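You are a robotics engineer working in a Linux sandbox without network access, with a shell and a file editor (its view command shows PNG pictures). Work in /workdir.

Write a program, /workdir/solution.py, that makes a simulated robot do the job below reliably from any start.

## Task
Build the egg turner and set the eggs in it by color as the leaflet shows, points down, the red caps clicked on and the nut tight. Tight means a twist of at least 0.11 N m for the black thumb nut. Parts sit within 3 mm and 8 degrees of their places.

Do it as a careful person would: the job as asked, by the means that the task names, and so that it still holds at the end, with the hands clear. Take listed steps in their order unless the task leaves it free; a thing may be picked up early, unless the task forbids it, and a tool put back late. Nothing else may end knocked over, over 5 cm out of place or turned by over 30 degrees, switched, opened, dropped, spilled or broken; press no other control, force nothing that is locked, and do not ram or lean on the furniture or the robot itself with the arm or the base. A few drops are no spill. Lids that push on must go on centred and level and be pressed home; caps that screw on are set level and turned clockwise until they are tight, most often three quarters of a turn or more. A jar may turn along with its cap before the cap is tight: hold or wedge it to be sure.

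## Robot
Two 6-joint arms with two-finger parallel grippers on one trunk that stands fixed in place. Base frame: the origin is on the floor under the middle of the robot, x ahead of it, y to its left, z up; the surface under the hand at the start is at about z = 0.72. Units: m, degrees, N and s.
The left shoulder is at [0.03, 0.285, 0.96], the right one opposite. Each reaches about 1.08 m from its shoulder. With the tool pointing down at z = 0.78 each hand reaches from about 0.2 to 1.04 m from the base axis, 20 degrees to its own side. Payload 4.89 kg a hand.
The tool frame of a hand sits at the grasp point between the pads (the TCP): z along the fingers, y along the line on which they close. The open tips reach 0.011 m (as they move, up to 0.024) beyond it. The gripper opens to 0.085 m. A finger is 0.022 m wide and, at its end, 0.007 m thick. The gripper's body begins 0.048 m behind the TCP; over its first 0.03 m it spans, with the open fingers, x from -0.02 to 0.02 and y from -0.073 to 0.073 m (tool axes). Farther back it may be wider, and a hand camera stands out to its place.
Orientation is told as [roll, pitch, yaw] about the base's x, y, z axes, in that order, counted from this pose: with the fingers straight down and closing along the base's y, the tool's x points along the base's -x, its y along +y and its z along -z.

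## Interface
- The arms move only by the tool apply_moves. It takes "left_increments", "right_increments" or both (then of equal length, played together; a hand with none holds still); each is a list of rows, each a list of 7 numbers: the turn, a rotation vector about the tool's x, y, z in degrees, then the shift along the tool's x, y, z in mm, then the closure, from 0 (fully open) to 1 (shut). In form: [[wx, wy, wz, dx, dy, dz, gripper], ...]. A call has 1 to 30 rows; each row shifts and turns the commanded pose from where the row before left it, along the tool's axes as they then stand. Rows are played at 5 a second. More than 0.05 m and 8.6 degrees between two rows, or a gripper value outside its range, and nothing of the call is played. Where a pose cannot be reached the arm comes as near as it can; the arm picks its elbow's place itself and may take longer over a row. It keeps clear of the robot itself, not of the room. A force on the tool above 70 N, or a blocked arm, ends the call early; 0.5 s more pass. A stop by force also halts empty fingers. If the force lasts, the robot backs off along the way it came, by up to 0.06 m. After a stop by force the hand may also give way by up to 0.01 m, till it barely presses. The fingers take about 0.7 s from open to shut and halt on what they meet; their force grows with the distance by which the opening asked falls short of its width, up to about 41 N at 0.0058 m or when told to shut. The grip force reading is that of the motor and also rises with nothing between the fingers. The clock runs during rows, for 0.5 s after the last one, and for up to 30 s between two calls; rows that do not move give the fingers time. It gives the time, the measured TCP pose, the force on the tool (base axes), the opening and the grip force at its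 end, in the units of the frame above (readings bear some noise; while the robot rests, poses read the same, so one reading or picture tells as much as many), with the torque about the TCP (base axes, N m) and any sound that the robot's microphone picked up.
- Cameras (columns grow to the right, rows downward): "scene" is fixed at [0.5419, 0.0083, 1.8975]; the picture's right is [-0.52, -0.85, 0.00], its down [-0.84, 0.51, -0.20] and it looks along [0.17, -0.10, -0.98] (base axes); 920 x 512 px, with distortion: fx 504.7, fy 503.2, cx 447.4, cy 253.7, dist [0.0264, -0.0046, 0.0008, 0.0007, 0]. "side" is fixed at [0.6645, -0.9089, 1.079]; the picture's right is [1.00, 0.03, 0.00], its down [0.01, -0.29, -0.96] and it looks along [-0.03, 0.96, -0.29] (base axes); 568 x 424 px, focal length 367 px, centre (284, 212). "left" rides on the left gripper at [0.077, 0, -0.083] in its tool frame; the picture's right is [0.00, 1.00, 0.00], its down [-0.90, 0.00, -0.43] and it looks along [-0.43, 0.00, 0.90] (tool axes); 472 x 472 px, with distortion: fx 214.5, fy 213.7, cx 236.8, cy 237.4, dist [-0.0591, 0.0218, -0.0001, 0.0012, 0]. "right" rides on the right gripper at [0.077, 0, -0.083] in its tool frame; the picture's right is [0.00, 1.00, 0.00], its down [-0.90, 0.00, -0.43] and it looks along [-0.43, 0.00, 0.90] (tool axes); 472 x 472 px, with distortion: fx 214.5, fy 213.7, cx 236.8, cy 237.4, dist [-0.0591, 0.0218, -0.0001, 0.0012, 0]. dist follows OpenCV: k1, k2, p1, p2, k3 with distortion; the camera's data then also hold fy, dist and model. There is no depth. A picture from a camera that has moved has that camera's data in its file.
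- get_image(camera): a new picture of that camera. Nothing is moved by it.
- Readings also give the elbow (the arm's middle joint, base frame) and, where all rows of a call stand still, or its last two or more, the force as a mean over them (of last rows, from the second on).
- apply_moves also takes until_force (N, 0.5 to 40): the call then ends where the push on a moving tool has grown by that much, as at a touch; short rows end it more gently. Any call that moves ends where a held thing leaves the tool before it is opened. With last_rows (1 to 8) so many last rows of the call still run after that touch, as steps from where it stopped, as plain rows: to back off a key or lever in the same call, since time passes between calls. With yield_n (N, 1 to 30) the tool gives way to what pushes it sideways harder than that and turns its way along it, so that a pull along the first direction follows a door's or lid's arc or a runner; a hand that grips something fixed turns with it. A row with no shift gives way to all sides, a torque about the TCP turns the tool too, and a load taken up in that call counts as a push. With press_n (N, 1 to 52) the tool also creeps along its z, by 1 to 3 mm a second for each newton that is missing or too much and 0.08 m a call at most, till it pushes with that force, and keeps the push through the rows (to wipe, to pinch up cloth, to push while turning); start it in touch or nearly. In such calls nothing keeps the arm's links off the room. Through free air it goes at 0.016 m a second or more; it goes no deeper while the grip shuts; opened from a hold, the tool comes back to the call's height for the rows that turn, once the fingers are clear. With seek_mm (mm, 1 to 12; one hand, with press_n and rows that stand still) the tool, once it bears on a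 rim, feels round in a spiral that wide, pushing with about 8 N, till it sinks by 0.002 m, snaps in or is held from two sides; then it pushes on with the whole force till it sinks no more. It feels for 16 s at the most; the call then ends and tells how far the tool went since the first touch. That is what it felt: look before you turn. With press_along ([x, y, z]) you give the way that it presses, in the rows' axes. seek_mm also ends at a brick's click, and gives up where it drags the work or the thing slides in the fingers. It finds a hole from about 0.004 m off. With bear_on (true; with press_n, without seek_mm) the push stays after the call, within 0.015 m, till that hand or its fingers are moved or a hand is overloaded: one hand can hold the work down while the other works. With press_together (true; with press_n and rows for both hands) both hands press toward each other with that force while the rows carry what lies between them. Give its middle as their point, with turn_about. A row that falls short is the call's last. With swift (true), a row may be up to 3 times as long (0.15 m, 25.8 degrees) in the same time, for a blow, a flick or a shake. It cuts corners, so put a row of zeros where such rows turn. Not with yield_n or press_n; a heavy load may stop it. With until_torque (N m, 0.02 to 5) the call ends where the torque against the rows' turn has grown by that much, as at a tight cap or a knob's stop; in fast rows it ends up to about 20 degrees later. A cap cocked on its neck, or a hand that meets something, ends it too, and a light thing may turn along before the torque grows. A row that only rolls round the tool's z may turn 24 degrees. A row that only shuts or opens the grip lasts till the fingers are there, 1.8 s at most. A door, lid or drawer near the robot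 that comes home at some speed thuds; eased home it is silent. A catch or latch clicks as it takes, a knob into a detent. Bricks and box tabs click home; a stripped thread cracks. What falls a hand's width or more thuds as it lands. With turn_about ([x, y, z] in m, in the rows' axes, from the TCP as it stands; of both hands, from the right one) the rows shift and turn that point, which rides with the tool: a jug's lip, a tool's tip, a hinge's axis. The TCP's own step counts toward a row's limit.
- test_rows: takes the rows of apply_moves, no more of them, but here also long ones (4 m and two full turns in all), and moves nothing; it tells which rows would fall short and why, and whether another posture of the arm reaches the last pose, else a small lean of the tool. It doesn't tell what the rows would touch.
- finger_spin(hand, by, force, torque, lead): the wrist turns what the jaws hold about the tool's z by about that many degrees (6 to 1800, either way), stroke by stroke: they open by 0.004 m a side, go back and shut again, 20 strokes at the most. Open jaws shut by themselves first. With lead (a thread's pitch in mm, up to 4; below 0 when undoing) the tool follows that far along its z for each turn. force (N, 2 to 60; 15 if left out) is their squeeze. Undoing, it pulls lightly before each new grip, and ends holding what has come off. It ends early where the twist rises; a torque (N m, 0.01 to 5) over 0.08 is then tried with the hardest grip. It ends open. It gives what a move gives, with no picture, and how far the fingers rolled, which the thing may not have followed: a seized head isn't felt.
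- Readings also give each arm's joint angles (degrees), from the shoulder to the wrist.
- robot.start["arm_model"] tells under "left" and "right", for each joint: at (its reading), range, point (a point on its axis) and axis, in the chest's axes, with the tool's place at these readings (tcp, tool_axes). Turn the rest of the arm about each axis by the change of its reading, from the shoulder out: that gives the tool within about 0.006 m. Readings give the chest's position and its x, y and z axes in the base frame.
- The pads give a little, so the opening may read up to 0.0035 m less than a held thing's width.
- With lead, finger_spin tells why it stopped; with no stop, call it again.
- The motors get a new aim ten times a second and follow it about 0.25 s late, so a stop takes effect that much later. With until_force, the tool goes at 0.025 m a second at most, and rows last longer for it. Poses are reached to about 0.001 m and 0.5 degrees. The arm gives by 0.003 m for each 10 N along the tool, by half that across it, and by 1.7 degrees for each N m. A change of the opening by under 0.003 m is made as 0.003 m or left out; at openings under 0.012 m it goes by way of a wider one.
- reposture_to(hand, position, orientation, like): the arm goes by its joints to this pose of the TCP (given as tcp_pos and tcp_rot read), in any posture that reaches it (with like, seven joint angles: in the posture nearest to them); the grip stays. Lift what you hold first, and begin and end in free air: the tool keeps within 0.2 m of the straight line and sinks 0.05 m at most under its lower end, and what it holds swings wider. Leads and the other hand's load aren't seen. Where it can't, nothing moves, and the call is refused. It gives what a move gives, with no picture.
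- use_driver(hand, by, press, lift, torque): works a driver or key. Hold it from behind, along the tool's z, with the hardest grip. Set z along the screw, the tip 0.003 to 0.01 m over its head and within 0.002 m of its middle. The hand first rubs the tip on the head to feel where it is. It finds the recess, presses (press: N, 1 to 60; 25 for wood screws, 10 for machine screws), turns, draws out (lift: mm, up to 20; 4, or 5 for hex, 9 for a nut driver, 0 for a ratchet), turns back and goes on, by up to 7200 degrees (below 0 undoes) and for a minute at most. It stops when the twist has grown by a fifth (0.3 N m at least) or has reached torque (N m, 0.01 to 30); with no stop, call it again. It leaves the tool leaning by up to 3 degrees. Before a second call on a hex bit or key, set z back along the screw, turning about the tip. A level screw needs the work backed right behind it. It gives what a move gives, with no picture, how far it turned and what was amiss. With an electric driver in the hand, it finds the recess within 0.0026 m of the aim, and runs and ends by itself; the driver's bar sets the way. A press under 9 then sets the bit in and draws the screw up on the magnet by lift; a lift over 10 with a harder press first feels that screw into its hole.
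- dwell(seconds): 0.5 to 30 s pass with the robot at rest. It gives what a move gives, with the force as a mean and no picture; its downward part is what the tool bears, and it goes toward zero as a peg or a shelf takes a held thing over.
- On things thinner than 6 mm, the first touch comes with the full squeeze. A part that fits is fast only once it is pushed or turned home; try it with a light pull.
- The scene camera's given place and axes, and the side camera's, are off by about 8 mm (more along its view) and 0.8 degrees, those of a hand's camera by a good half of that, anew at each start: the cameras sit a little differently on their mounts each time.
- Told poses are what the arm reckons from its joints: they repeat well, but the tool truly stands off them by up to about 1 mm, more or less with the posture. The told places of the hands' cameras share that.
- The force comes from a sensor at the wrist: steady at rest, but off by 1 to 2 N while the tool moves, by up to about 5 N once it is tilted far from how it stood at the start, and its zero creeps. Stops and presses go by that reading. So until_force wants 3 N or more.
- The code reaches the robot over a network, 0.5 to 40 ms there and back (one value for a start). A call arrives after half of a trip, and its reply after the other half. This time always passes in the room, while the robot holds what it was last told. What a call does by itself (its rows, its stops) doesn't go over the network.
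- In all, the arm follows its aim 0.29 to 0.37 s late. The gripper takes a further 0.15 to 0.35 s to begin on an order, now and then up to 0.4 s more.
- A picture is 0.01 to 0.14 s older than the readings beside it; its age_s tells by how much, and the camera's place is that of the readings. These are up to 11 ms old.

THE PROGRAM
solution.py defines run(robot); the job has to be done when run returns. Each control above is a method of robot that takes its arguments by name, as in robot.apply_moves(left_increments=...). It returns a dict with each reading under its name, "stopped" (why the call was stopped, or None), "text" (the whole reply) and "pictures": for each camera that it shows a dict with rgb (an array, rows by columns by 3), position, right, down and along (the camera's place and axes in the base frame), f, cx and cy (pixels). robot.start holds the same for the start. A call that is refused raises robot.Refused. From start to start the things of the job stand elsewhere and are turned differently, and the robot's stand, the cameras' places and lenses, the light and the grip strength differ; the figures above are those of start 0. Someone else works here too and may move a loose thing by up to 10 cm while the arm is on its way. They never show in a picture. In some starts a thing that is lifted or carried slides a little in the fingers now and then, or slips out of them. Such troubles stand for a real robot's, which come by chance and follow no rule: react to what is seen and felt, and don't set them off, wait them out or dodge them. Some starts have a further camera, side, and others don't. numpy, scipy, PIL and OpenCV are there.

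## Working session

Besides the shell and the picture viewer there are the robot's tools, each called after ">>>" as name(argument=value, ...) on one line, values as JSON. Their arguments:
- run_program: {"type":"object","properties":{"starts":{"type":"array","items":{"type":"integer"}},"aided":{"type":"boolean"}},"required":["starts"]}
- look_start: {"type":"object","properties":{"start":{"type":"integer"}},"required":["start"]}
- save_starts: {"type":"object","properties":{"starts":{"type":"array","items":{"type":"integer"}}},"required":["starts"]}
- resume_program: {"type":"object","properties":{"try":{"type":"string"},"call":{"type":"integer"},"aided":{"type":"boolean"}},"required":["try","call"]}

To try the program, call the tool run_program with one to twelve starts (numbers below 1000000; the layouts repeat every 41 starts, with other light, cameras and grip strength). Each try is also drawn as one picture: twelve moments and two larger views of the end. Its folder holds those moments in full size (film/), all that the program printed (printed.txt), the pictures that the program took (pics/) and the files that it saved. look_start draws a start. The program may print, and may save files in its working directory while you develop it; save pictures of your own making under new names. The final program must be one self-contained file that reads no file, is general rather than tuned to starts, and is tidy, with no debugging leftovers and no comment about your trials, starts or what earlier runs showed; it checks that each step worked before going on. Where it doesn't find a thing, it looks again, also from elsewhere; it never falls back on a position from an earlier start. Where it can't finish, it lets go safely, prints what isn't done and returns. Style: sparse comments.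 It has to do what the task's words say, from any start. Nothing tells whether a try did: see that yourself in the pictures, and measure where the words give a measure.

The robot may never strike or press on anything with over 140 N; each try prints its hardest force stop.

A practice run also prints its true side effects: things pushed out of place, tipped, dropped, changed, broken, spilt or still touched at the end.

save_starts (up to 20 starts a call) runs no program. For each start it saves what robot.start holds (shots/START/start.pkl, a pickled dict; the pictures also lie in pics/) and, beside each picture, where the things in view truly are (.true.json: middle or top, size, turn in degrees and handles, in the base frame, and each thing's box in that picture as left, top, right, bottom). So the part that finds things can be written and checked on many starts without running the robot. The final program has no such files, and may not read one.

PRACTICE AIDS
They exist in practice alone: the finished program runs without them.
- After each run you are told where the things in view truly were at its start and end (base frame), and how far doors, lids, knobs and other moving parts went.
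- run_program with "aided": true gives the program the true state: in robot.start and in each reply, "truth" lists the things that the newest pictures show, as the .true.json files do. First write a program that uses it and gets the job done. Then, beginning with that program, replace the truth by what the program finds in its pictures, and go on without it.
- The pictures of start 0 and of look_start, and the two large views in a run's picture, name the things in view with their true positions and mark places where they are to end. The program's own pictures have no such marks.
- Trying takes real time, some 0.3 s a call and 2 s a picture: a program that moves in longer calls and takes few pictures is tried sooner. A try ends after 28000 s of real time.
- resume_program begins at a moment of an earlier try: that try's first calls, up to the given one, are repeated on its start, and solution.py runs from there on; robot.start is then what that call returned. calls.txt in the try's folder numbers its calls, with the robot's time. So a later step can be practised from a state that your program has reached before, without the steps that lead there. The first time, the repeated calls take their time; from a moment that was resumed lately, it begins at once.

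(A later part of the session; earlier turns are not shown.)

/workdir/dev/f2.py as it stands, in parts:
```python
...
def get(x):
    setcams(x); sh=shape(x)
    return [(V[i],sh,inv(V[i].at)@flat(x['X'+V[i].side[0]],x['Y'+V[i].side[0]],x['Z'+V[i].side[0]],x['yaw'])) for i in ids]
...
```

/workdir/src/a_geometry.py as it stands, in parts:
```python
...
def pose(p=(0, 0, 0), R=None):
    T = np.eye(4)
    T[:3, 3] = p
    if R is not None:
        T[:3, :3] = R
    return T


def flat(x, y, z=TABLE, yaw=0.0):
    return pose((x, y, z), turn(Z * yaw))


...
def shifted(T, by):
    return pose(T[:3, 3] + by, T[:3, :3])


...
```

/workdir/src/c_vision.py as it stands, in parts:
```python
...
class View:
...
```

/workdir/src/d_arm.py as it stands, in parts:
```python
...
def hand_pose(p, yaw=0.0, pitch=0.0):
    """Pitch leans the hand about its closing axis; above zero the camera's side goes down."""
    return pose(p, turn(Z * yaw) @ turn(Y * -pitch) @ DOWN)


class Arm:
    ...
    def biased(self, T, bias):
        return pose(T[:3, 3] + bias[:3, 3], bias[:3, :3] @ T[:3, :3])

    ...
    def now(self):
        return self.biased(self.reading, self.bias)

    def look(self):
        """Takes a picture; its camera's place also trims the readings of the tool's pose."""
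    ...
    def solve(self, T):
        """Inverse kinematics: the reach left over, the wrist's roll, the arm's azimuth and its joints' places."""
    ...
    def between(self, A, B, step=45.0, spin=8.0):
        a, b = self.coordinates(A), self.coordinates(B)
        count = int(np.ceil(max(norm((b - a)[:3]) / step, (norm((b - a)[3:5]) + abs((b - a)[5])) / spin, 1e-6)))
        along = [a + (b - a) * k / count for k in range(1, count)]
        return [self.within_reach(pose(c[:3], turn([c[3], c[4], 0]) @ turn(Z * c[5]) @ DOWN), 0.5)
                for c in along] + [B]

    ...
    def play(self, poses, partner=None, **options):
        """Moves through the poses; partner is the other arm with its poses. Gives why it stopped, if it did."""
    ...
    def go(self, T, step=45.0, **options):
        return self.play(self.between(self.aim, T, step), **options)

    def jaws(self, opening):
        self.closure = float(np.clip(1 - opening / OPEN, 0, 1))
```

View /workdir/start0/pics/000_scene.png

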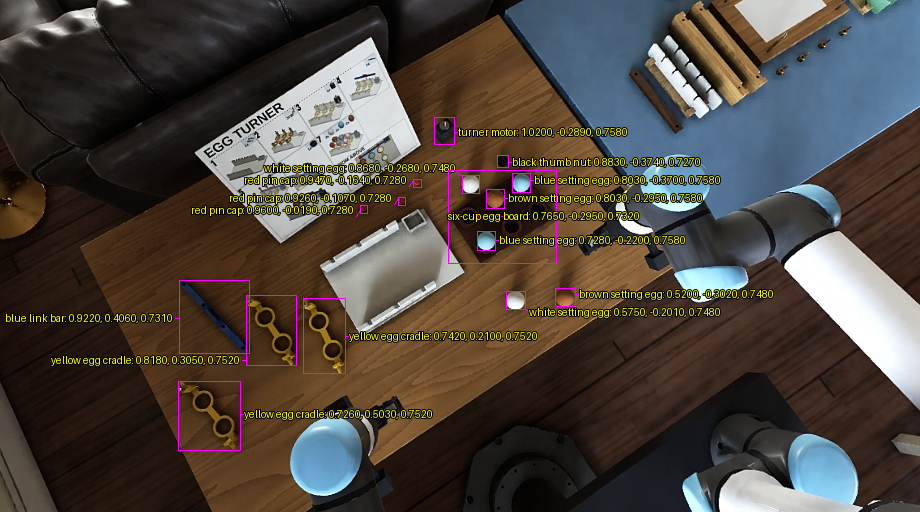

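```bash
cd /workdir; cat dev/fitdims.py dev/show.py dev/mont.py; cat dev/f2.py; ls shots/0/pics; python3 -c "
import json
d=json.load(open('shots/0/pics/000_scene.true.json'))
for t in (d if isinstance(d,list) else d.get('things',d)): print(t)
"
```

```text
import pickle,sys
for f in('src/a_geometry.py','src/c_vision.py','dev/models.py'): exec(open(f).read())
np.set_printoptions(precision=2,suppress=True,linewidth=200)
OPEN=85.3
class Cam:
    def __init__(s): s.fix=np.eye(4)
log=pickle.load(open('runs/004_start0/log.pkl','rb'))
cams={'left':Cam(),'right':Cam()}
V=[View(l['pic'],cams[l['side']]) for l in log]
for v,l in zip(V,log): v.w=l['read'][l['side']+'_opening']*1000; v.side=l['side']
G={}
def unhidden(v,Pc):
    w=round(v.w)
    if w not in G: G[w]=gripper_shape(w)
    T=MOUNT@v.arm.fix; ok=np.ones(len(Pc),bool)
    for o in((3,0,0),(-3,0,0),(0,3,0),(0,-3,0)):
        Q=unit(Pc)*120+o
        ok&=G[w].hit(T[:3,3],unit(Q)@T[:3,:3].T)[0]>norm(Pc)
    return ok&(Pc[:,2]>20)
def joint(get,x,sig,reaches,outer_only=(),verbose=True):
    """get(x)-> list of (view, shape, pose in camera)"""
    x=dict(x); x0=dict(x); keys=[k for k in sig if sig[k]>0]
    for it,reach in enumerate(reaches):
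        data=[]
        for v,sh,T in get(x):
            idx,P,M,outer=sh.edges(inv(T)[:3,3]); Pc=apply(T,P)
            ok=unhidden(v,Pc)
            if reach>2.5: ok&=outer
            idx,Pc,M=idx[ok],Pc[ok],M[ok]@T[:3,:3].T
            uv,n,st=find_edges(v,Pc,M,reach); k=st>2
            data.append((idx[k],uv[k],n[k],np.minimum(1,st[k]/10),len(sh.samples(inv(T)[:3,3])[0])))
        def res(x):
            out=[]
            for (v,sh,T),(idx,uv,n,w,cnt) in zip(get(x),data):
                P=sh.samples(inv(T)[:3,3])[0]
                if len(P)!=cnt: return None
                out.append(((v.pixels(apply(T,P[idx]))-uv)*n).sum(1))
            return np.concatenate(out)
        r=res(x); W=np.concatenate([d[3] for d in data]); J=[]
        for k in keys:
            for e in(0.01,-0.01):
                rr=res({**x,k:x[k]+e})
                if rr is not None: break
            J.append((rr-r)/e)
        J=np.array(J).T; S=np.array([sig[k] for k in keys]); off=np.array([x[k]-x0[k] for k in keys]); dx=np.zeros(len(keys))
        for _ in range(8):
            w=W/(1+((r+J@dx)/max(0.3,reach/4))**2)
            H=(J.T*w)@J+np.diag(1/S**2); dx=-np.linalg.solve(H,(J.T*w)@r+off/S**2)
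        for k,d in zip(keys,dx): x[k]+=d
        if verbose: print(reach,len(r),'med',round(np.median(np.abs(r+J@dx)),3),flush=True)
    sd=np.sqrt(np.diag(np.linalg.inv(H)))
    print(' '.join(f'{k}={x[k]:.2f}' + (f'(+-{s:.1f})' if s>0.25 else '') for k,s in zip(keys,sd)))
    return x
def overlay(terms,out='/tmp/a.png',cols=3,size=600,pad=15):
    ims=[]
    for v,sh,T in terms:
        idx,P,M,outer=sh.edges(inv(T)[:3,3]); Pc=apply(T,P); ok=unhidden(v,Pc); uv=v.pixels(Pc)
        ins=v.inside(uv,0)&(Pc[:,2]>10); lo=np.maximum(uv[ins].min(0)-pad,0); hi=np.minimum(uv[ins].max(0)+pad,471); s=size/(hi-lo).max()
        A=np.array([[s,0,-lo[0]*s],[0,s,-lo[1]*s]])
        im=cv2.warpAffine((255*(v.rgb/255.)**0.7).astype(np.uint8),A,(size,size),flags=cv2.INTER_CUBIC)
        for p,o,k in zip((uv[ins]-lo)*s,outer[ins],ok[ins]): cv2.circle(im,(int(p[0]*16),int(p[1]*16)),14,((0,255,0) if o else (255,0,255)) if k else (255,0,0),-1,cv2.LINE_AA,4)
        ims.append(im)
    while len(ims)%cols: ims.append(ims[0]*0)
    cv2.imwrite(out,np.vstack([np.hstack(ims[i:i+cols]) for i in range(0,len(ims),cols)])[...,::-1])
def setcams(x):
    for s in cams: cams[s].fix=twist(np.array([x[s[0]+str(i)] for i in range(6)]))
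import pickle,sys,numpy as np,cv2
def show(log,idx,out,cols=3,scale=1.3,gamma=0.7,crop=None):
    ims=[]
    for i in idx:
        im=log[i]['pic']['rgb']
        if crop: im=im[crop[1]:crop[3],crop[0]:crop[2]]
        im=(255*(im/255.)**gamma).astype(np.uint8)
        im=cv2.resize(im,None,fx=scale,fy=scale,interpolation=cv2.INTER_CUBIC)
        cv2.putText(im,f"{i} {log[i]['tag']}",(4,16),0,0.6,(0,255,0),1); ims.append(im)
    while len(ims)%cols: ims.append(ims[0]*0)
    M=np.vstack([np.hstack(ims[i:i+cols]) for i in range(0,len(ims),cols)])
    cv2.imwrite(out,M[...,::-1])
if __name__=='__main__':
    log=pickle.load(open(sys.argv[1],'rb'))
    show(log,eval(sys.argv[2]),'/tmp/a.png',int(sys.argv[3]),float(sys.argv[4]),crop=eval(sys.argv[5]) if len(sys.argv)>5 else None)
import sys
from PIL import Image, ImageDraw
import os
def mont(files,out,cols=3,scale=1.0):
    ims=[Image.open(f).convert('RGB') for f in files]
    w=int(max(i.width for i in ims)*scale);h=int(max(i.height for i in ims)*scale)
    rows=(len(ims)+cols-1)//cols
    M=Image.new('RGB',(w*cols,h*rows))
    for k,(i,f) in enumerate(zip(ims,files)):
        i=i.resize((int(i.width*scale),int(i.height*scale)),Image.LANCZOS)
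        ImageDraw.Draw(i).text((3,3),os.path.basename(f),fill=(0,255,0))
        M.paste(i,((k%cols)*w,(k//cols)*h))
    M.save(out)
if __name__=='__main__':
    mont(sys.argv[4:],sys.argv[1],int(sys.argv[2]),float(sys.argv[3]))
exec(open('dev/fitdims.py').read())
x=pickle.load(open('dev/frame.pkl','rb'))
ids=[0,1,2,3,15,16,23,44,45,46,47,48,29,30,31,33]
cache={}
def shape(x):
    k=tuple(x[k] for k in FD)+(x['p0'],)
    if k not in cache:
        s=frame_shape(x); s.solids[0].lo[2]=x['p0']; cache[k]=Shape(s.solids,step=3.)
    return cache[k]
def get(x):
    setcams(x); sh=shape(x)
    return [(V[i],sh,inv(V[i].at)@flat(x['X'+V[i].side[0]],x['Y'+V[i].side[0]],x['Z'+V[i].side[0]],x['yaw'])) for i in ids]
for k in('pz','sz','h','ph'): x[k]+=3.6
x['p0']=2; x['Zl']=x['Zr']=720; x['l2']=5.5;x['l1']=-3.1
sig={'yaw':1,'p0':3}
for s in 'lr':
    sig.update({'X'+s:3,'Y'+s:3,'Z'+s:0.1 if s=='r' else 2})
    for i in range(6): sig[s+str(i)]=6 if i<3 else 0.6
sig.update({k:3 for k in FD})
x=joint(get,x,sig,[4,3,2.5,2,2,1.5],verbose=False)
pickle.dump(x,open('dev/frame2.pkl','wb'))
setcams(x)
def pads(w):
    h,d=w/2,finger_drop(w)
    return Shape([Box((-11,11),(s*h,s*(h+7.5)),(d-26.5,d+11)) for s in(1,-1)])
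_u=unhidden
unhidden=lambda v,P:np.ones(len(P),bool)
t=[(V[i],pads(V[i].w),inv(MOUNT@V[i].camera.fix)) for i in(0,7,9,44,51,53)]
overlay(t,size=600,pad=30)
000_left.json
000_left.png
000_left.true.json
000_right.json
000_right.png
000_right.true.json
000_scene.json
000_scene.png
000_scene.true.json
000_side.json
000_side.png
000_side.true.json
{'name': 'yellow egg cradle', 'centre': [0.742, 0.21, 0.752], 'size': [0.046, 0.188, 0.064], 'yaw': -94.0, 'tilt': 0, 'foot_top_z': [0.72, 0.784], 'box': [303, 298, 345, 373]}
{'name': 'yellow egg cradle', 'centre': [0.818, 0.305, 0.752], 'size': [0.046, 0.188, 0.064], 'yaw': -86.0, 'tilt': 0, 'foot_top_z': [0.72, 0.784], 'box': [246, 295, 296, 365]}
{'name': 'yellow egg cradle', 'centre': [0.726, 0.503, 0.752], 'size': [0.046, 0.188, 0.064], 'yaw': -79.0, 'tilt': 0, 'foot_top_z': [0.72, 0.784], 'box': [178, 381, 240, 450]}
{'name': 'turner motor', 'centre': [1.02, -0.289, 0.758], 'size': [0.04, 0.03, 0.076], 'yaw': 98.0, 'tilt': 0, 'foot_top_z': [0.72, 0.796], 'box': [434, 117, 454, 144]}
{'name': 'blue link bar', 'centre': [0.922, 0.406, 0.731], 'size': [0.228, 0.014, 0.022], 'yaw': -167.0, 'tilt': 0, 'foot_top_z': [0.72, 0.742], 'box': [179, 280, 249, 353]}
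{'name': 'brown setting egg', 'centre': [0.803, -0.295, 0.758], 'size': [0.043, 0.043, 0.057], 'yaw': -90.0, 'tilt': 0, 'foot_top_z': [0.73, 0.787], 'box': [486, 189, 504, 208]}
{'name': 'brown setting egg', 'centre': [0.52, -0.302, 0.748], 'size': [0.043, 0.043, 0.057], 'yaw': 93.0, 'tilt': 0, 'foot_top_z': [0.72, 0.777], 'box': [555, 288, 575, 306]}
{'name': 'blue setting egg', 'centre': [0.728, -0.22, 0.758], 'size': [0.043, 0.043, 0.057], 'yaw': -90.0, 'tilt': 0, 'foot_top_z': [0.73, 0.787], 'box': [477, 231, 495, 250]}
{'name': 'blue setting egg', 'centre': [0.803, -0.37, 0.758], 'size': [0.043, 0.043, 0.057], 'yaw': -90.0, 'tilt': 0, 'foot_top_z': [0.73, 0.787], 'box': [512, 173, 530, 192]}
{'name': 'white setting egg', 'centre': [0.868, -0.268, 0.748], 'size': [0.043, 0.043, 0.057], 'yaw': 109.0, 'tilt': 0, 'foot_top_z': [0.72, 0.777], 'box': [462, 175, 479, 193]}
{'name': 'white setting egg', 'centre': [0.575, -0.201, 0.748], 'size': [0.043, 0.043, 0.057], 'yaw': -72.0, 'tilt': 0, 'foot_top_z': [0.72, 0.777], 'box': [506, 291, 525, 309]}
{'name': 'red pin cap', 'centre': [0.96, -0.019, 0.728], 'size': [0.016, 0.016, 0.016], 'yaw': 59.0, 'tilt': 0, 'foot_top_z': [0.72, 0.736], 'box': [360, 205, 367, 213]}
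{'name': 'red pin cap', 'centre': [0.926, -0.107, 0.728], 'size': [0.016, 0.016, 0.016], 'yaw': -85.0, 'tilt': 0, 'foot_top_z': [0.72, 0.736], 'box': [398, 197, 405, 205]}
{'name': 'red pin cap', 'centre': [0.947, -0.164, 0.728], 'size': [0.016, 0.016, 0.016], 'yaw': 133.0, 'tilt': 0, 'foot_top_z': [0.72, 0.736], 'box': [413, 179, 421, 187]}
{'name': 'black thumb nut', 'centre': [0.883, -0.374, 0.727], 'size': [0.026, 0.026, 0.014], 'yaw': 156.0, 'tilt': 0, 'foot_top_z': [0.72, 0.734], 'box': [497, 155, 508, 167]}
{'name': 'six-cup egg board', 'centre': [0.765, -0.295, 0.732], 'size': [0.22, 0.144, 0.024], 'yaw': -90.0, 'tilt': 0, 'foot_top_z': [0.72, 0.744], 'box': [448, 170, 556, 263]}
```

```bash
cd /workdir; python3 -c "
import pickle
x=pickle.load(open('dev/frame2.pkl','rb')); print({k:round(float(v),2) for k,v in x.items()})
s=pickle.load(open('shots/0/start.pkl','rb')); print(s.keys())
"; cat dev/ex2.py | head -40; ls runs/004_start0 runs/005_start9; cat runs/005_start9/calls.txt | head
```

```text
{'px': 93.81, 'py': 141.59, 'pz': 6.49, 's0': -34.94, 'pitch': 69.74, 'sw': 4.58, 'w0': -65.02, 'w1': 134.87, 'f0': -87.73, 'f1': -79.03, 'b0': 79.96, 'b1': 88.53, 'sz': 50.77, 'h': 61.66, 'cx': 75.46, 'cy': -104.97, 'ix': 15.69, 'iy': 20.79, 't': 3.06, 'ph': 22.3, 'yaw': 0.02, 'Xl': 790.09, 'Yl': -0.14, 'Zl': 720.96, 'l0': -1.38, 'l1': -2.76, 'l2': 4.72, 'l3': 0.15, 'l4': 0.0, 'l5': 0.44, 'Xr': 790.94, 'Yr': -1.13, 'Zr': 720.0, 'r0': 4.26, 'r1': 2.16, 'r2': -9.32, 'r3': -0.03, 'r4': -0.08, 'r5': 0.17, 'p0': 1.69}
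dict_keys(['stopped', 'text', 'time_s', 'left_tcp_pos', 'left_tcp_rot', 'left_ft_force', 'left_torque', 'left_opening', 'left_finger_force', 'left_joint angles', 'left_elbow', 'right_tcp_pos', 'right_tcp_rot', 'right_ft_force', 'right_torque', 'right_opening', 'right_finger_force', 'right_joint angles', 'right_elbow', 'chest position', 'chest axes', 'pictures', 'arm_model'])
def run(robot):
    L,Rr=Arm(robot,'left'),Arm(robot,'right')
    log=[]
    t0=time.time()
    def shot(a,tag=''):
        r=robot.get_image(camera=a.side); log.append(dict(tag=tag,side=a.side,pic=r['pictures'][a.side],read={k:v for k,v in a.last.items() if k not in('pictures','truth')},truth=r.get('truth')))
    def show(a,t): print(t,a.p,a.last[a.side+'_tcp_rot'],a.last[a.side+'_joint angles'],a.last[a.side+'_opening'],a.last['time_s'],round(time.time()-t0,1))
    z=[0,0,0,0,0,0,0]
    Rr.go([0.55,-0.45,1.0])
    show(Rr,'a')
    for i in range(3): Rr.play([z]); show(Rr,'zero')
    for i in range(4): Rr.play([[0,0,0,0.3,0,0,0]]); show(Rr,'dx.3')
    for i in range(3): Rr.play([[0,0,0,0,0,0.3,0]]); show(Rr,'dz.3')
    for i in range(2):
        Rr.play([[0,0,0,0,45,0,0]]*3); show(Rr,'+135'); Rr.play([z]); show(Rr,'zero')
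        Rr.play([[0,0,0,0,-45,0,0]]*3); show(Rr,'-135'); Rr.play([z]); show(Rr,'zero')
    Rr.read(robot.dwell(seconds=20)); show(Rr,'dwell')
    Rr.play([z]*30); show(Rr,'30 zero')
    def look(a,p,yaw,pitch,tag,roll=0):
        R=Rot.from_euler('z',yaw,degrees=True).as_matrix()@rpy(roll,pitch,0)
        q,m=ik(a.side,p,R)
        if m<0.004: print('skip',tag,p,m); return
        top=max(a.p[2],p[2])
        if np.linalg.norm(a.p[:2]-p[:2])>0.03 or np.linalg.norm(a.R-R)>0.3:
            top=max(top,0.88)
            rows=a.rows([a.p[0],a.p[1],top],a.R); p0,Rq=a.p,a.R
            a.p=np.array([a.p[0],a.p[1],top]); rows+=a.rows([p[0],p[1],top],R)
            a.p=np.array([p[0],p[1],top]); a.R=R; rows+=a.rows(p,R)
        else: rows=a.rows(p,R)
        a.play(rows+[[0,0,0,0,0,0,a.grip]]*2)
        print(tag,np.round((a.p-p)*1000,1),np.round(q,1),a.last[a.side+'_joint angles']); shot(a,tag)
    # the right camera is the sharper one
    L.go([0.5,0.55,1.05])
    for yaw in (0,60,120,-60,-120):
        look(Rr,np.array([0.76,-0.02,0.90]),yaw,0,'frame')
    look(Rr,np.array([0.76,0.0,0.90]),0,0,'frame')
    for g in (0.25,0.5,0.75,1.0,0.0):
        Rr.grip=g; Rr.play([[0,0,0,0,0,0,g]]*5); show(Rr,'grip'); shot(Rr,'grip')
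    look(Rr,np.array([0.74,0.03,0.81]),0,0,'slot')
    look(Rr,np.array([0.70,0.03,0.80]),0,-25,'slot')
runs/004_start0:
calls.txt
film
film.png
log.pkl
pics
printed.txt
solution.py

runs/005_start9:
calls.txt
film
film.png
log.pkl
pics
printed.txt
solution.py
1 2.1 s apply_moves
2 2.2 s get_image
3 2.2 s get_image
4 4.3 s apply_moves
5 4.3 s get_image
6 4.4 s get_image
7 7.9 s apply_moves
8 7.9 s get_image
9 9.2 s apply_moves
10 10.1 s apply_moves
```

```bash
cd /workdir; cat > dev/ex4.py <<'EOF'

import pickle, time
np.set_printoptions(precision=1,suppress=True,linewidth=200)
def drop(w): return np.sqrt(57.5**2-(w/2-5.65)**2)-44
def run(robot):
    L,R=Arm(robot,'left'),Arm(robot,'right')
    log=[]
    def shot(a,tag):
        a.look.__func__
        r=robot.get_image(camera=a.side); v=View(r['pictures'][a.side],a); now=a.now
        ch=pose(v.tool[:3,3]-now[:3,3],v.tool[:3,:3]@now[:3,:3].T); a.bias,a.aim=a.biased(a.bias,ch),a.biased(a.aim,ch)
        log.append(dict(tag=tag,side=a.side,pic=r['pictures'][a.side],read={k:v for k,v in a.reply.items() if k not in('pictures','truth')},truth=r.get('truth')))
        pickle.dump(log,open('log.pkl','wb'))
    def say(a,t): print(t,a.now[:3,3],'F',a.force,'open %.1f'%a.opening,a.reply[a.side+'_finger_force'],a.reply['stopped'],a.reply.get('sound'),a.reply['time_s'])
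    F={L:flat(790.1,-0.1,721),R:flat(790.9,-1.1,720)}
    def up(T,h): return shifted(T,Z*h)
    def hi(T,z=900): return pose((*T[:2,3],z),T[:3,:3])
    def travel(a,T,z=900): a.play(a.between(a.aim,hi(a.aim,max(z,a.aim[2,3])))+a.between(hi(a.aim,max(z,a.aim[2,3])),hi(T,z))+a.between(hi(T,z),T))
    def pick(a,G,w,tag,z=900,close=0):
        a.jaws(w); travel(a,up(G,70),z); shot(a,tag+' hover'); a.go(G,25); a.play([G]); a.jaws(close); a.play([G]); say(a,tag+' grip'); a.go(up(G,60),30); shot(a,tag+' held')
    def release(a,w,tag):
        a.jaws(w); a.play([a.aim]); a.go(up(a.aim,60),30); shot(a,tag+' done')
    park={a:hand_pose((420,a.sign*680,1020),a.sign*30) for a in (L,R)}
    R.go(park[R])
    for (x,y,yaw),slot in zip(((742,210,-4),(818,305,4),(726,503,11)),(-35,35,105)):
        G=hand_pose((x,y,721+1.5+11+drop(14)),yaw); pick(L,G,32,'cradle')
        P=F[L]@pose((0,slot,19.5))@hand_pose((0,0,1.5+11+drop(14)))
        travel(L,up(P,20),860); shot(L,'cradle over'); L.go(up(P,20)); L.go(up(P,-4),5,until_force=6); say(L,'cradle set'); print(P[:3,3]); shot(L,'cradle set'); release(L,32,'cradle')
    L.jaws(22); G=hand_pose((922,406,721+9+11+drop(6)),13); pick(L,G,22,'bar')
    L.go(hi(L.aim,950)); L.go(hand_pose((700,500,950)))
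    G=hand_pose((1020,-289,720+45),8+0-90+0); 
    for yaw in (8-90,8+90,8,188): print(yaw,R.solve(hand_pose((1020,-289,765),yaw))[:2])
    G=max((hand_pose((1020,-289,765),y) for y in (8-90,8+90)),key=lambda T:R.solve(T)[0]); pick(R,G,46,'motor')
    P=F[R]@pose((75,-105,6))@hand_pose((0,0,45),-90)
    travel(R,up(P,24),880); shot(R,'motor over'); R.go(up(P,24)); R.go(up(P,-3),5,until_force=6); say(R,'motor set'); print(P[:3,3]); shot(R,'motor set'); release(R,46,'motor')
    travel(R,hand_pose((750,-420,950)),900)
    P=F[L]@pose((75,0,65))@hand_pose((0,0,9+11+drop(6)),90)
    travel(L,up(P,60),920); shot(L,'bar high'); L.go(up(P,25)); shot(L,'bar over'); L.go(up(P,25)); L.go(up(P,-3),5,until_force=6); say(L,'bar set'); print(P[:3,3]); print(L.reply['text']); shot(L,'bar set'); release(L,22,'bar')
    L.go(hand_pose((780,0,920))); shot(L,'after')
EOF
cat src/a_geometry.py src/c_vision.py src/d_arm.py dev/ex4.py > solution.py; python3 -c "import solution"
```

```text
(no output)
```

>>> run_program(starts=[0], aided=true)

```text
start 0: the program ran to its end; ended at 99 s after 83 calls; force stops 0; side effects: none; picture: runs/006_start0/film.png
truly, at the start (base frame, m): yellow egg cradle middle [0.742, 0.21, 0.752], turned -94.0 degrees; yellow egg cradle middle [0.818, 0.305, 0.752], turned -86.0 degrees; yellow egg cradle middle [0.726, 0.503, 0.752], turned -79.0 degrees; turner motor middle [1.02, -0.289, 0.758], turned 98.0 degrees; blue link bar middle [0.922, 0.406, 0.731], turned -167.0 degrees; brown setting egg middle [0.803, -0.295, 0.758], turned -90.0 degrees; brown setting egg middle [0.52, -0.302, 0.748], turned 93.0 degrees; blue setting egg middle [0.728, -0.22, 0.758], turned -90.0 degrees; blue setting egg middle [0.803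, -0.37, 0.758], turned -90.0 degrees; white setting egg middle [0.868, -0.268, 0.748], turned 109.0 degrees; white setting egg middle [0.575, -0.201, 0.748], turned -72.0 degrees; red pin cap middle [0.96, -0.019, 0.728], turned 59.0 degrees; red pin cap middle [0.926, -0.107, 0.728], turned -85.0 degrees; red pin cap middle [0.947, -0.164, 0.728], turned 133.0 degrees; black thumb nut middle [0.883, -0.374, 0.727], turned 156.0 degrees; six-cup egg board middle [0.765, -0.295, 0.732], turned -90.0 degrees
truly, at the end (base frame, m): yellow egg cradle middle [0.794, 0.203, 0.752], turned -94.0 degrees; yellow egg cradle middle [0.789, 0.036, 0.772], turned -90.0 degrees; yellow egg cradle middle [0.791, 0.105, 0.772], turned -90.0 degrees; turner motor middle [1.025, -0.288, 0.758], turned 97.0 degrees; blue link bar middle [0.857, -0.004, 0.786], turned -99.0 degrees; brown setting egg middle [0.803, -0.295, 0.758], turned -90.0 degrees; brown setting egg middle [0.52, -0.302, 0.748], turned 93.0 degrees; blue setting egg middle [0.728, -0.22, 0.758], turned -90.0 degrees; blue setting egg middle [0.803, -0.37, 0.758], turned -90.0 degrees; white setting egg middle [0.868, -0.268, 0.748], turned 109.0 degrees; white setting egg middle [0.575, -0.201, 0.748], turned -72.0 degrees; red pin cap middle [0.96, -0.019, 0.728], turned 59.0 degrees; red pin cap middle [0.926, -0.107, 0.728], turned -85.0 degrees; red pin cap middle [0.947, -0.164, 0.728], turned 133.0 degrees; black thumb nut middle [0.883, -0.374, 0.727], turned 156.0 degrees; egg turner frame middle [0.79, 0.0, 0.751], turned -90.0 degrees
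1.1  0.5 13.3] open 0.0 31.2 None None 9.8
cradle set [790.2 -35.  762.9] F [-0.1  0.7  0.3] open 0.0 33.0 None None 16.2
[790.1 -35.1 766.5]
cradle grip [817.  304.8 746.7] F [-0.1  0.8  0.3] open 14.0 40.4 None None 25.7
cradle set [790.5  34.6 766.7] F [-0.3  1.   1. ] open 14.0 40.8 stopped in row 5 (left hand): the force on the tool changed by as much as was asked; the commanded pose now lies on the row's line, as far along as the tool got None 32.6
[790.1  34.9 766.5]
cradle grip [724.6 503.7 747.5] F [0.  0.  0.3] open 14.0 41.2 None None 42.4
cradle set [789.8 104.9 767.5] F [0.  0.3 1. ] open 14.0 40.8 stopped in row 5 (left hand): the force on the tool changed by as much as was asked; the commanded pose now lies on the row's line, as far along as the tool got None 49.9
[790.1 104.9 766.5]
bar grip [922.1 406.2 754. ] F [-0.4  0.7  1.3] open 6.0 39.4 None None 59.2
-82 (np.float64(-43.77538243123274), np.float64(-81.82089353988165))
98 (np.float64(-43.77538243123274), np.float64(98.17910646011835))
8 (np.float64(-43.77538243123274), np.float64(8.179106460118346))
188 (np.float64(-43.77538243123274), np.float64(-171.82089353988164))
motor grip [ 977.9 -297.   781.7] F [ 0.3 -0.1  0.2] open 0.0 31.0 None None 73.5
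motor set [ 865.5 -105.3  769.1] F [0.1 0.  0.5] open 0.0 31.3 None None 79.9
[ 865.9 -106.1  771. ]
bar set [864.2  -0.2 837.3] F [-0.3  0.7  1.5] open 6.0 39.6 stopped in row 5 (left hand): the force on the tool changed by as much as was asked; the commanded pose now lies on the row's line, as far along as the tool got None 93.6
[865.1  -0.1 819.4]
time_s: 93.6
left_tcp_pos: [0.864, 0.0001, 0.8372]
left_tcp_rot: [0.3, 0.0, 89.8]
left_ft_force: [-0.3, 0.7, 1.5]
left_torque: [-0.05, -0.08, 0.01]
left_opening: 0.006
left_finger_force: 39.6
left_joint angles: [19.0, 72.9, 0.0, 17.9, 90.5, 89.9, 108.8]
left_elbow: [0.4418, 0.2811, 1.0849]
right_tcp_pos: [0.7499, -0.42, 0.9507]
right_tcp_rot: [0.1, -0.1, -0.2]
right_ft_force: [0.2, -0.2, 0.2]
right_torque: [0.02, 0.03, -0.01]
right_opening: 0.0455
right_finger_force: 0.0
right_joint angles: [-11.2, 29.5, 0.0, 81.1, 110.7, 89.9, -11.1]
right_elbow: [0.266, -0.4539, 1.3299]
left joints allow a turn about the tool's z of: [280.0, -60.0]
chest position: [0.0001, -0.0, 0.9599]
chest axes: [[1.0, 0.0, 0.0], [0.0, 1.0, 0.0], [0.0, 0.0, 1.0]]
stopped in row 5 (left hand): the force on the tool changed by as much as was asked; the commanded pose now lies on the row's line, as far along as the tool got
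```

```bash
cd /workdir; cat runs/006_start0/printed.txt | head -3; python3 - <<'EOF'
import pickle
log=pickle.load(open('runs/006_start0/log.pkl','rb'))
for i,l in enumerate(log): print(i,l['tag'],[(t['name'].split()[-1],t['centre'],t['yaw'],t['tilt']) for t in l['truth'] if 'cradle' in t['name']])
EOF
python3 dev/show.py runs/006_start0/log.pkl "[0,5,6,7,8,9,14,15,16,22,23,24]" 4 1.0
```

```text
cradle grip [742.2 209.3 753.2] F [-1.1  0.5 13.3] open 0.0 31.2 None None 9.8
cradle set [790.2 -35.  762.9] F [-0.1  0.7  0.3] open 0.0 33.0 None None 16.2
[790.1 -35.1 766.5]
0 cradle hover [('cradle', [0.794, 0.203, 0.752], -94.0, 0), ('cradle', [0.818, 0.305, 0.752], -86.0, 0), ('cradle', [0.726, 0.503, 0.752], -79.0, 0)]
1 cradle held [('cradle', [0.794, 0.203, 0.752], -94.0, 0), ('cradle', [0.818, 0.305, 0.752], -86.0, 0), ('cradle', [0.726, 0.503, 0.752], -79.0, 0)]
2 cradle over [('cradle', [0.794, 0.203, 0.752], -94.0, 0), ('cradle', [0.818, 0.305, 0.752], -86.0, 0), ('cradle', [0.726, 0.503, 0.752], -79.0, 0)]
3 cradle set [('cradle', [0.794, 0.203, 0.752], -94.0, 0), ('cradle', [0.818, 0.305, 0.752], -86.0, 0), ('cradle', [0.726, 0.503, 0.752], -79.0, 0)]
4 cradle done [('cradle', [0.794, 0.203, 0.752], -94.0, 0), ('cradle', [0.818, 0.305, 0.752], -86.0, 0), ('cradle', [0.726, 0.503, 0.752], -79.0, 0)]
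5 cradle hover [('cradle', [0.794, 0.203, 0.752], -94.0, 0), ('cradle', [0.818, 0.305, 0.752], -86.0, 0), ('cradle', [0.726, 0.503, 0.752], -79.0, 0)]
6 cradle held [('cradle', [0.794, 0.203, 0.752], -94.0, 0), ('cradle', [0.818, 0.305, 0.812], -86.0, 0), ('cradle', [0.726, 0.503, 0.752], -79.0, 0)]
7 cradle over [('cradle', [0.794, 0.203, 0.752], -94.0, 0), ('cradle', [0.791, 0.035, 0.792], -90.0, 0), ('cradle', [0.726, 0.503, 0.752], -79.0, 0)]
8 cradle set [('cradle', [0.794, 0.203, 0.752], -94.0, 0), ('cradle', [0.791, 0.035, 0.772], -90.0, 0), ('cradle', [0.726, 0.503, 0.752], -79.0, 0)]
9 cradle done [('cradle', [0.794, 0.203, 0.752], -94.0, 0), ('cradle', [0.791, 0.035, 0.772], -90.0, 0), ('cradle', [0.726, 0.503, 0.752], -79.0, 0)]
10 cradle hover [('cradle', [0.794, 0.203, 0.752], -94.0, 0), ('cradle', [0.791, 0.035, 0.772], -90.0, 0), ('cradle', [0.726, 0.503, 0.752], -79.0, 0)]
11 cradle held [('cradle', [0.794, 0.203, 0.752], -94.0, 0), ('cradle', [0.791, 0.035, 0.772], -90.0, 0), ('cradle', [0.726, 0.504, 0.812], -79.0, 0)]
12 cradle over [('cradle', [0.794, 0.203, 0.752], -94.0, 0), ('cradle', [0.791, 0.035, 0.772], -90.0, 0), ('cradle', [0.791, 0.105, 0.792], -90.0, 0)]
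13 cradle set [('cradle', [0.794, 0.203, 0.752], -94.0, 0), ('cradle', [0.791, 0.035, 0.772], -90.0, 0), ('cradle', [0.791, 0.105, 0.772], -90.0, 0)]
14 cradle done [('cradle', [0.794, 0.203, 0.752], -94.0, 0), ('cradle', [0.791, 0.035, 0.772], -90.0, 0), ('cradle', [0.791, 0.105, 0.772], -90.0, 0)]
15 bar hover [('cradle', [0.794, 0.203, 0.752], -94.0, 0), ('cradle', [0.791, 0.035, 0.772], -90.0, 0), ('cradle', [0.791, 0.105, 0.772], -90.0, 0)]
16 bar held [('cradle', [0.794, 0.203, 0.752], -94.0, 0), ('cradle', [0.791, 0.035, 0.772], -90.0, 0), ('cradle', [0.791, 0.105, 0.772], -90.0, 0)]
17 motor hover [('cradle', [0.794, 0.203, 0.752], -94.0, 0), ('cradle', [0.791, 0.035, 0.772], -90.0, 0), ('cradle', [0.791, 0.105, 0.772], -90.0, 0)]
18 motor held [('cradle', [0.794, 0.203, 0.752], -94.0, 0), ('cradle', [0.791, 0.035, 0.772], -90.0, 0), ('cradle', [0.791, 0.105, 0.772], -90.0, 0)]
19 motor over [('cradle', [0.794, 0.203, 0.752], -94.0, 0), ('cradle', [0.791, 0.035, 0.772], -90.0, 0), ('cradle', [0.791, 0.105, 0.772], -90.0, 0)]
20 motor set [('cradle', [0.794, 0.203, 0.752], -94.0, 0), ('cradle', [0.791, 0.035, 0.772], -90.0, 0), ('cradle', [0.791, 0.105, 0.772], -90.0, 0)]
21 motor done [('cradle', [0.794, 0.203, 0.752], -94.0, 0), ('cradle', [0.791, 0.035, 0.772], -90.0, 0), ('cradle', [0.791, 0.105, 0.772], -90.0, 0)]
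22 bar high [('cradle', [0.794, 0.203, 0.752], -94.0, 0), ('cradle', [0.791, 0.035, 0.772], -90.0, 0), ('cradle', [0.791, 0.105, 0.772], -90.0, 0)]
23 bar over [('cradle', [0.794, 0.203, 0.752], -94.0, 0), ('cradle', [0.791, 0.035, 0.772], -90.0, 0), ('cradle', [0.791, 0.105, 0.772], -90.0, 0)]
24 bar set [('cradle', [0.794, 0.203, 0.752], -94.0, 0), ('cradle', [0.791, 0.035, 0.772], -90.0, 0), ('cradle', [0.791, 0.105, 0.772], -90.0, 0)]
25 bar done [('cradle', [0.794, 0.203, 0.752], -94.0, 0), ('cradle', [0.789, 0.036, 0.772], -90.0, 15), ('cradle', [0.791, 0.105, 0.772], -90.0, 0)]
26 after [('cradle', [0.794, 0.203, 0.752], -94.0, 0), ('cradle', [0.789, 0.036, 0.772], -90.0, 15), ('cradle', [0.791, 0.105, 0.772], -90.0, 0)]
```

View /tmp/a.png

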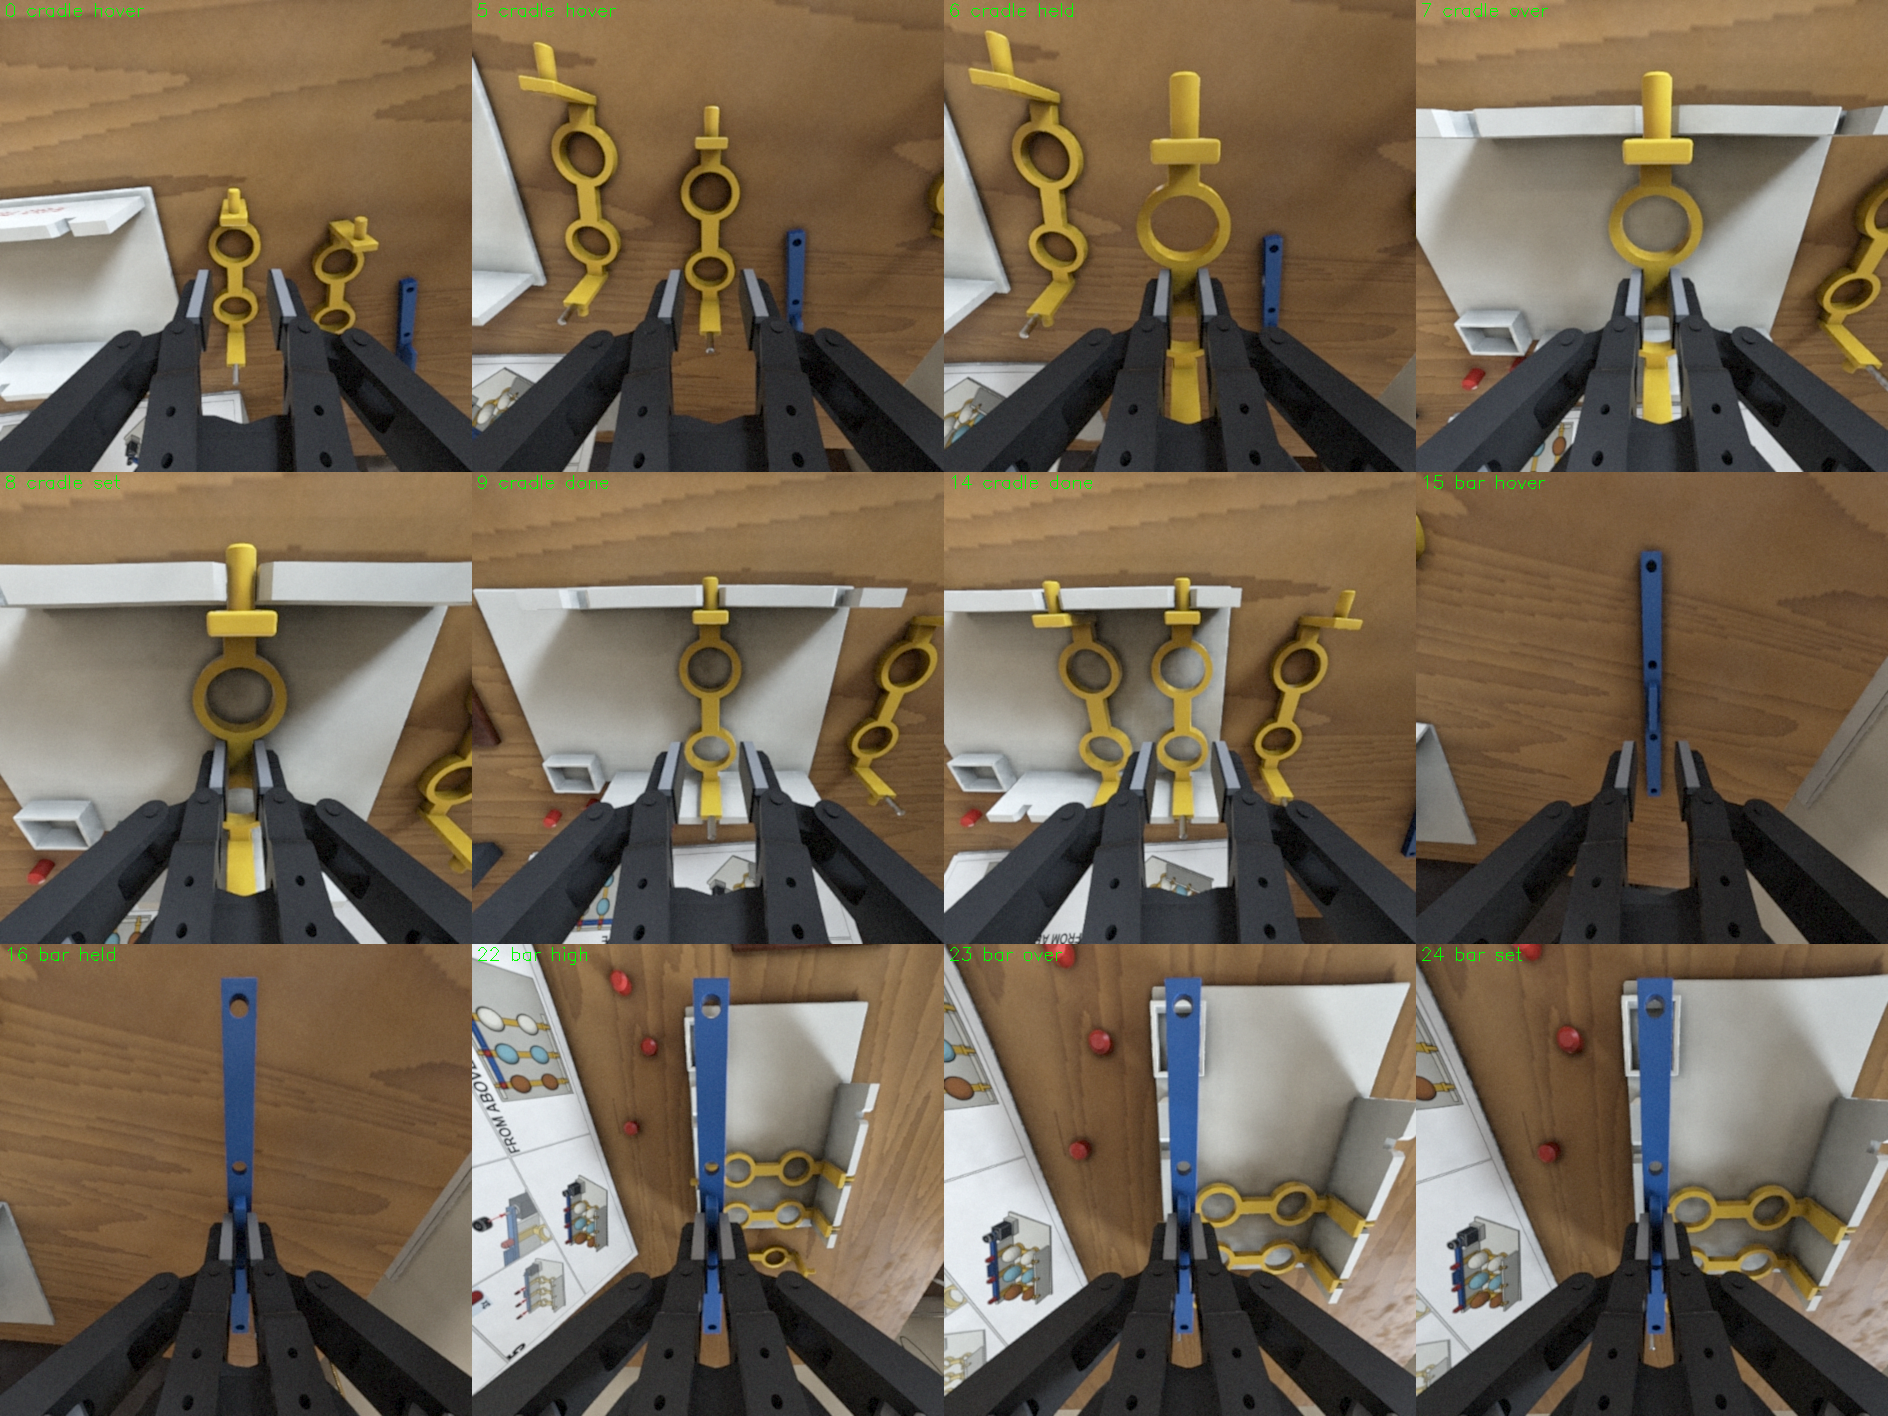

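```bash
cd /workdir
python3 - <<'EOF'
import pickle
log=pickle.load(open('runs/004_start0/log.pkl','rb'))
print([(i,l['tag'],l['side'][0]) for i,l in enumerate(log)])
EOF
cat dev/f3.py
```

```text
[(0, 'frame', 'r'), (1, 'frame', 'r'), (2, 'frame', 'r'), (3, 'frame', 'r'), (4, 'frame', 'r'), (5, 'frame', 'r'), (6, 'grip', 'r'), (7, 'grip', 'r'), (8, 'grip', 'r'), (9, 'grip', 'r'), (10, 'grip', 'r'), (11, 'slot', 'r'), (12, 'slot', 'r'), (13, 'slot', 'r'), (14, 'pocket', 'r'), (15, 'pocket', 'r'), (16, 'side', 'r'), (17, 'motor', 'r'), (18, 'motor', 'r'), (19, 'motor', 'r'), (20, 'motor', 'r'), (21, 'nut', 'r'), (22, 'nut', 'r'), (23, 'cap', 'r'), (24, 'egg', 'r'), (25, 'egg', 'r'), (26, 'board', 'r'), (27, 'board', 'r'), (28, 'park', 'r'), (29, 'cradle', 'l'), (30, 'cradle', 'l'), (31, 'cradle', 'l'), (32, 'cradle', 'l'), (33, 'cradle', 'l'), (34, 'cradle', 'l'), (35, 'cradle', 'l'), (36, 'cradle', 'l'), (37, 'cradle', 'l'), (38, 'bar', 'l'), (39, 'bar', 'l'), (40, 'bar', 'l'), (41, 'bar', 'l'), (42, 'bar', 'l'), (43, 'park', 'l'), (44, 'frame', 'l'), (45, 'frame', 'l'), (46, 'frame', 'l'), (47, 'frame', 'l'), (48, 'frame', 'l'), (49, 'frame', 'l'), (50, 'grip', 'l'), (51, 'grip', 'l'), (52, 'grip', 'l'), (53, 'grip', 'l'), (54, 'grip', 'l')]
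exec(open('dev/fitdims.py').read())
setcams(pickle.load(open('dev/frame2.pkl','rb')))
def run(name,build,D,ids,p,free=None,z=720,sg=3,reaches=[5,4,3,2.5,2,2,1.5,1.5],yaw=True):
    cache={}
    def get(x):
        k=tuple(x[k] for k in D)
        if k not in cache: cache[k]=build(x)
        return [(V[i],cache[k],inv(V[i].at)@flat(x['X'],x['Y'],x['Z'],x['yaw'])) for i in ids]
    x={**D,'X':p[0],'Y':p[1],'yaw':p[2],'Z':z}; sig={'X':3,'Y':3,'yaw':3 if yaw else 0}
    print(name)
    x=joint(get,x,sig,[4,3,3],verbose=False)
    sig.update({k:sg for k in D})
    x=joint(get,x,sig,reaches,verbose=False)
    return get(x)
a=run('cradle',cradle_shape,CD,[29,30,31,32,33,34],(742,210,-4),z=720.7)
a2=run('cradle2',cradle_shape,CD,[35,36,37],(726,503,-169),z=720.7)
b=run('bar',bar_shape,BD,[38,39,40,41,42],(922,406,13),z=720.7)
m=run('motor',motor_shape,MD,[17,18,19,20,23],(1020,-289,98))
c=run('cap',lambda d:Shape([Tube(d['r'],(0,d['h'])),Tube(d['r2'],(d['h'],d['H']))],step=1.),dict(r=8,h=14,r2=6,H=16),[15,17,19,23,20],(948,-165,0),yaw=False,sg=1)
n=run('nut',lambda d:Shape([Tube(d['r'],(0,d['h']),bore=d['b'])],step=1.),dict(r=13,h=14,b=3.5),[20,21,22,26],(884,-375,0),yaw=False,sg=1)
e=run('egg',lambda d:Shape([Ovoid(d['r'],d['h'],d['t']/100)]),dict(r=21.5,h=28.5,t=10),[24,25,26,27,28],(521,-303,0),z=748.5,yaw=False,sg=5)
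e2=run('egg',lambda d:Shape([Ovoid(d['r'],d['h'],d['t']/100)]),dict(r=21.5,h=28.5,t=10),[15,22,26,27,24],(729,-221,0),z=758.5,yaw=False,sg=5)
overlay([a[1],a[4],a2[0],b[1],b[3],m[1],m[2],c[3],n[1],e[1],e[0],e2[0]],cols=4,size=450,pad=8)
```

```bash
cd /workdir; python3 dev/show.py runs/004_start0/log.pkl "[24,25,26,27,17,21]" 3 1.2
```

```text
(no output)
```

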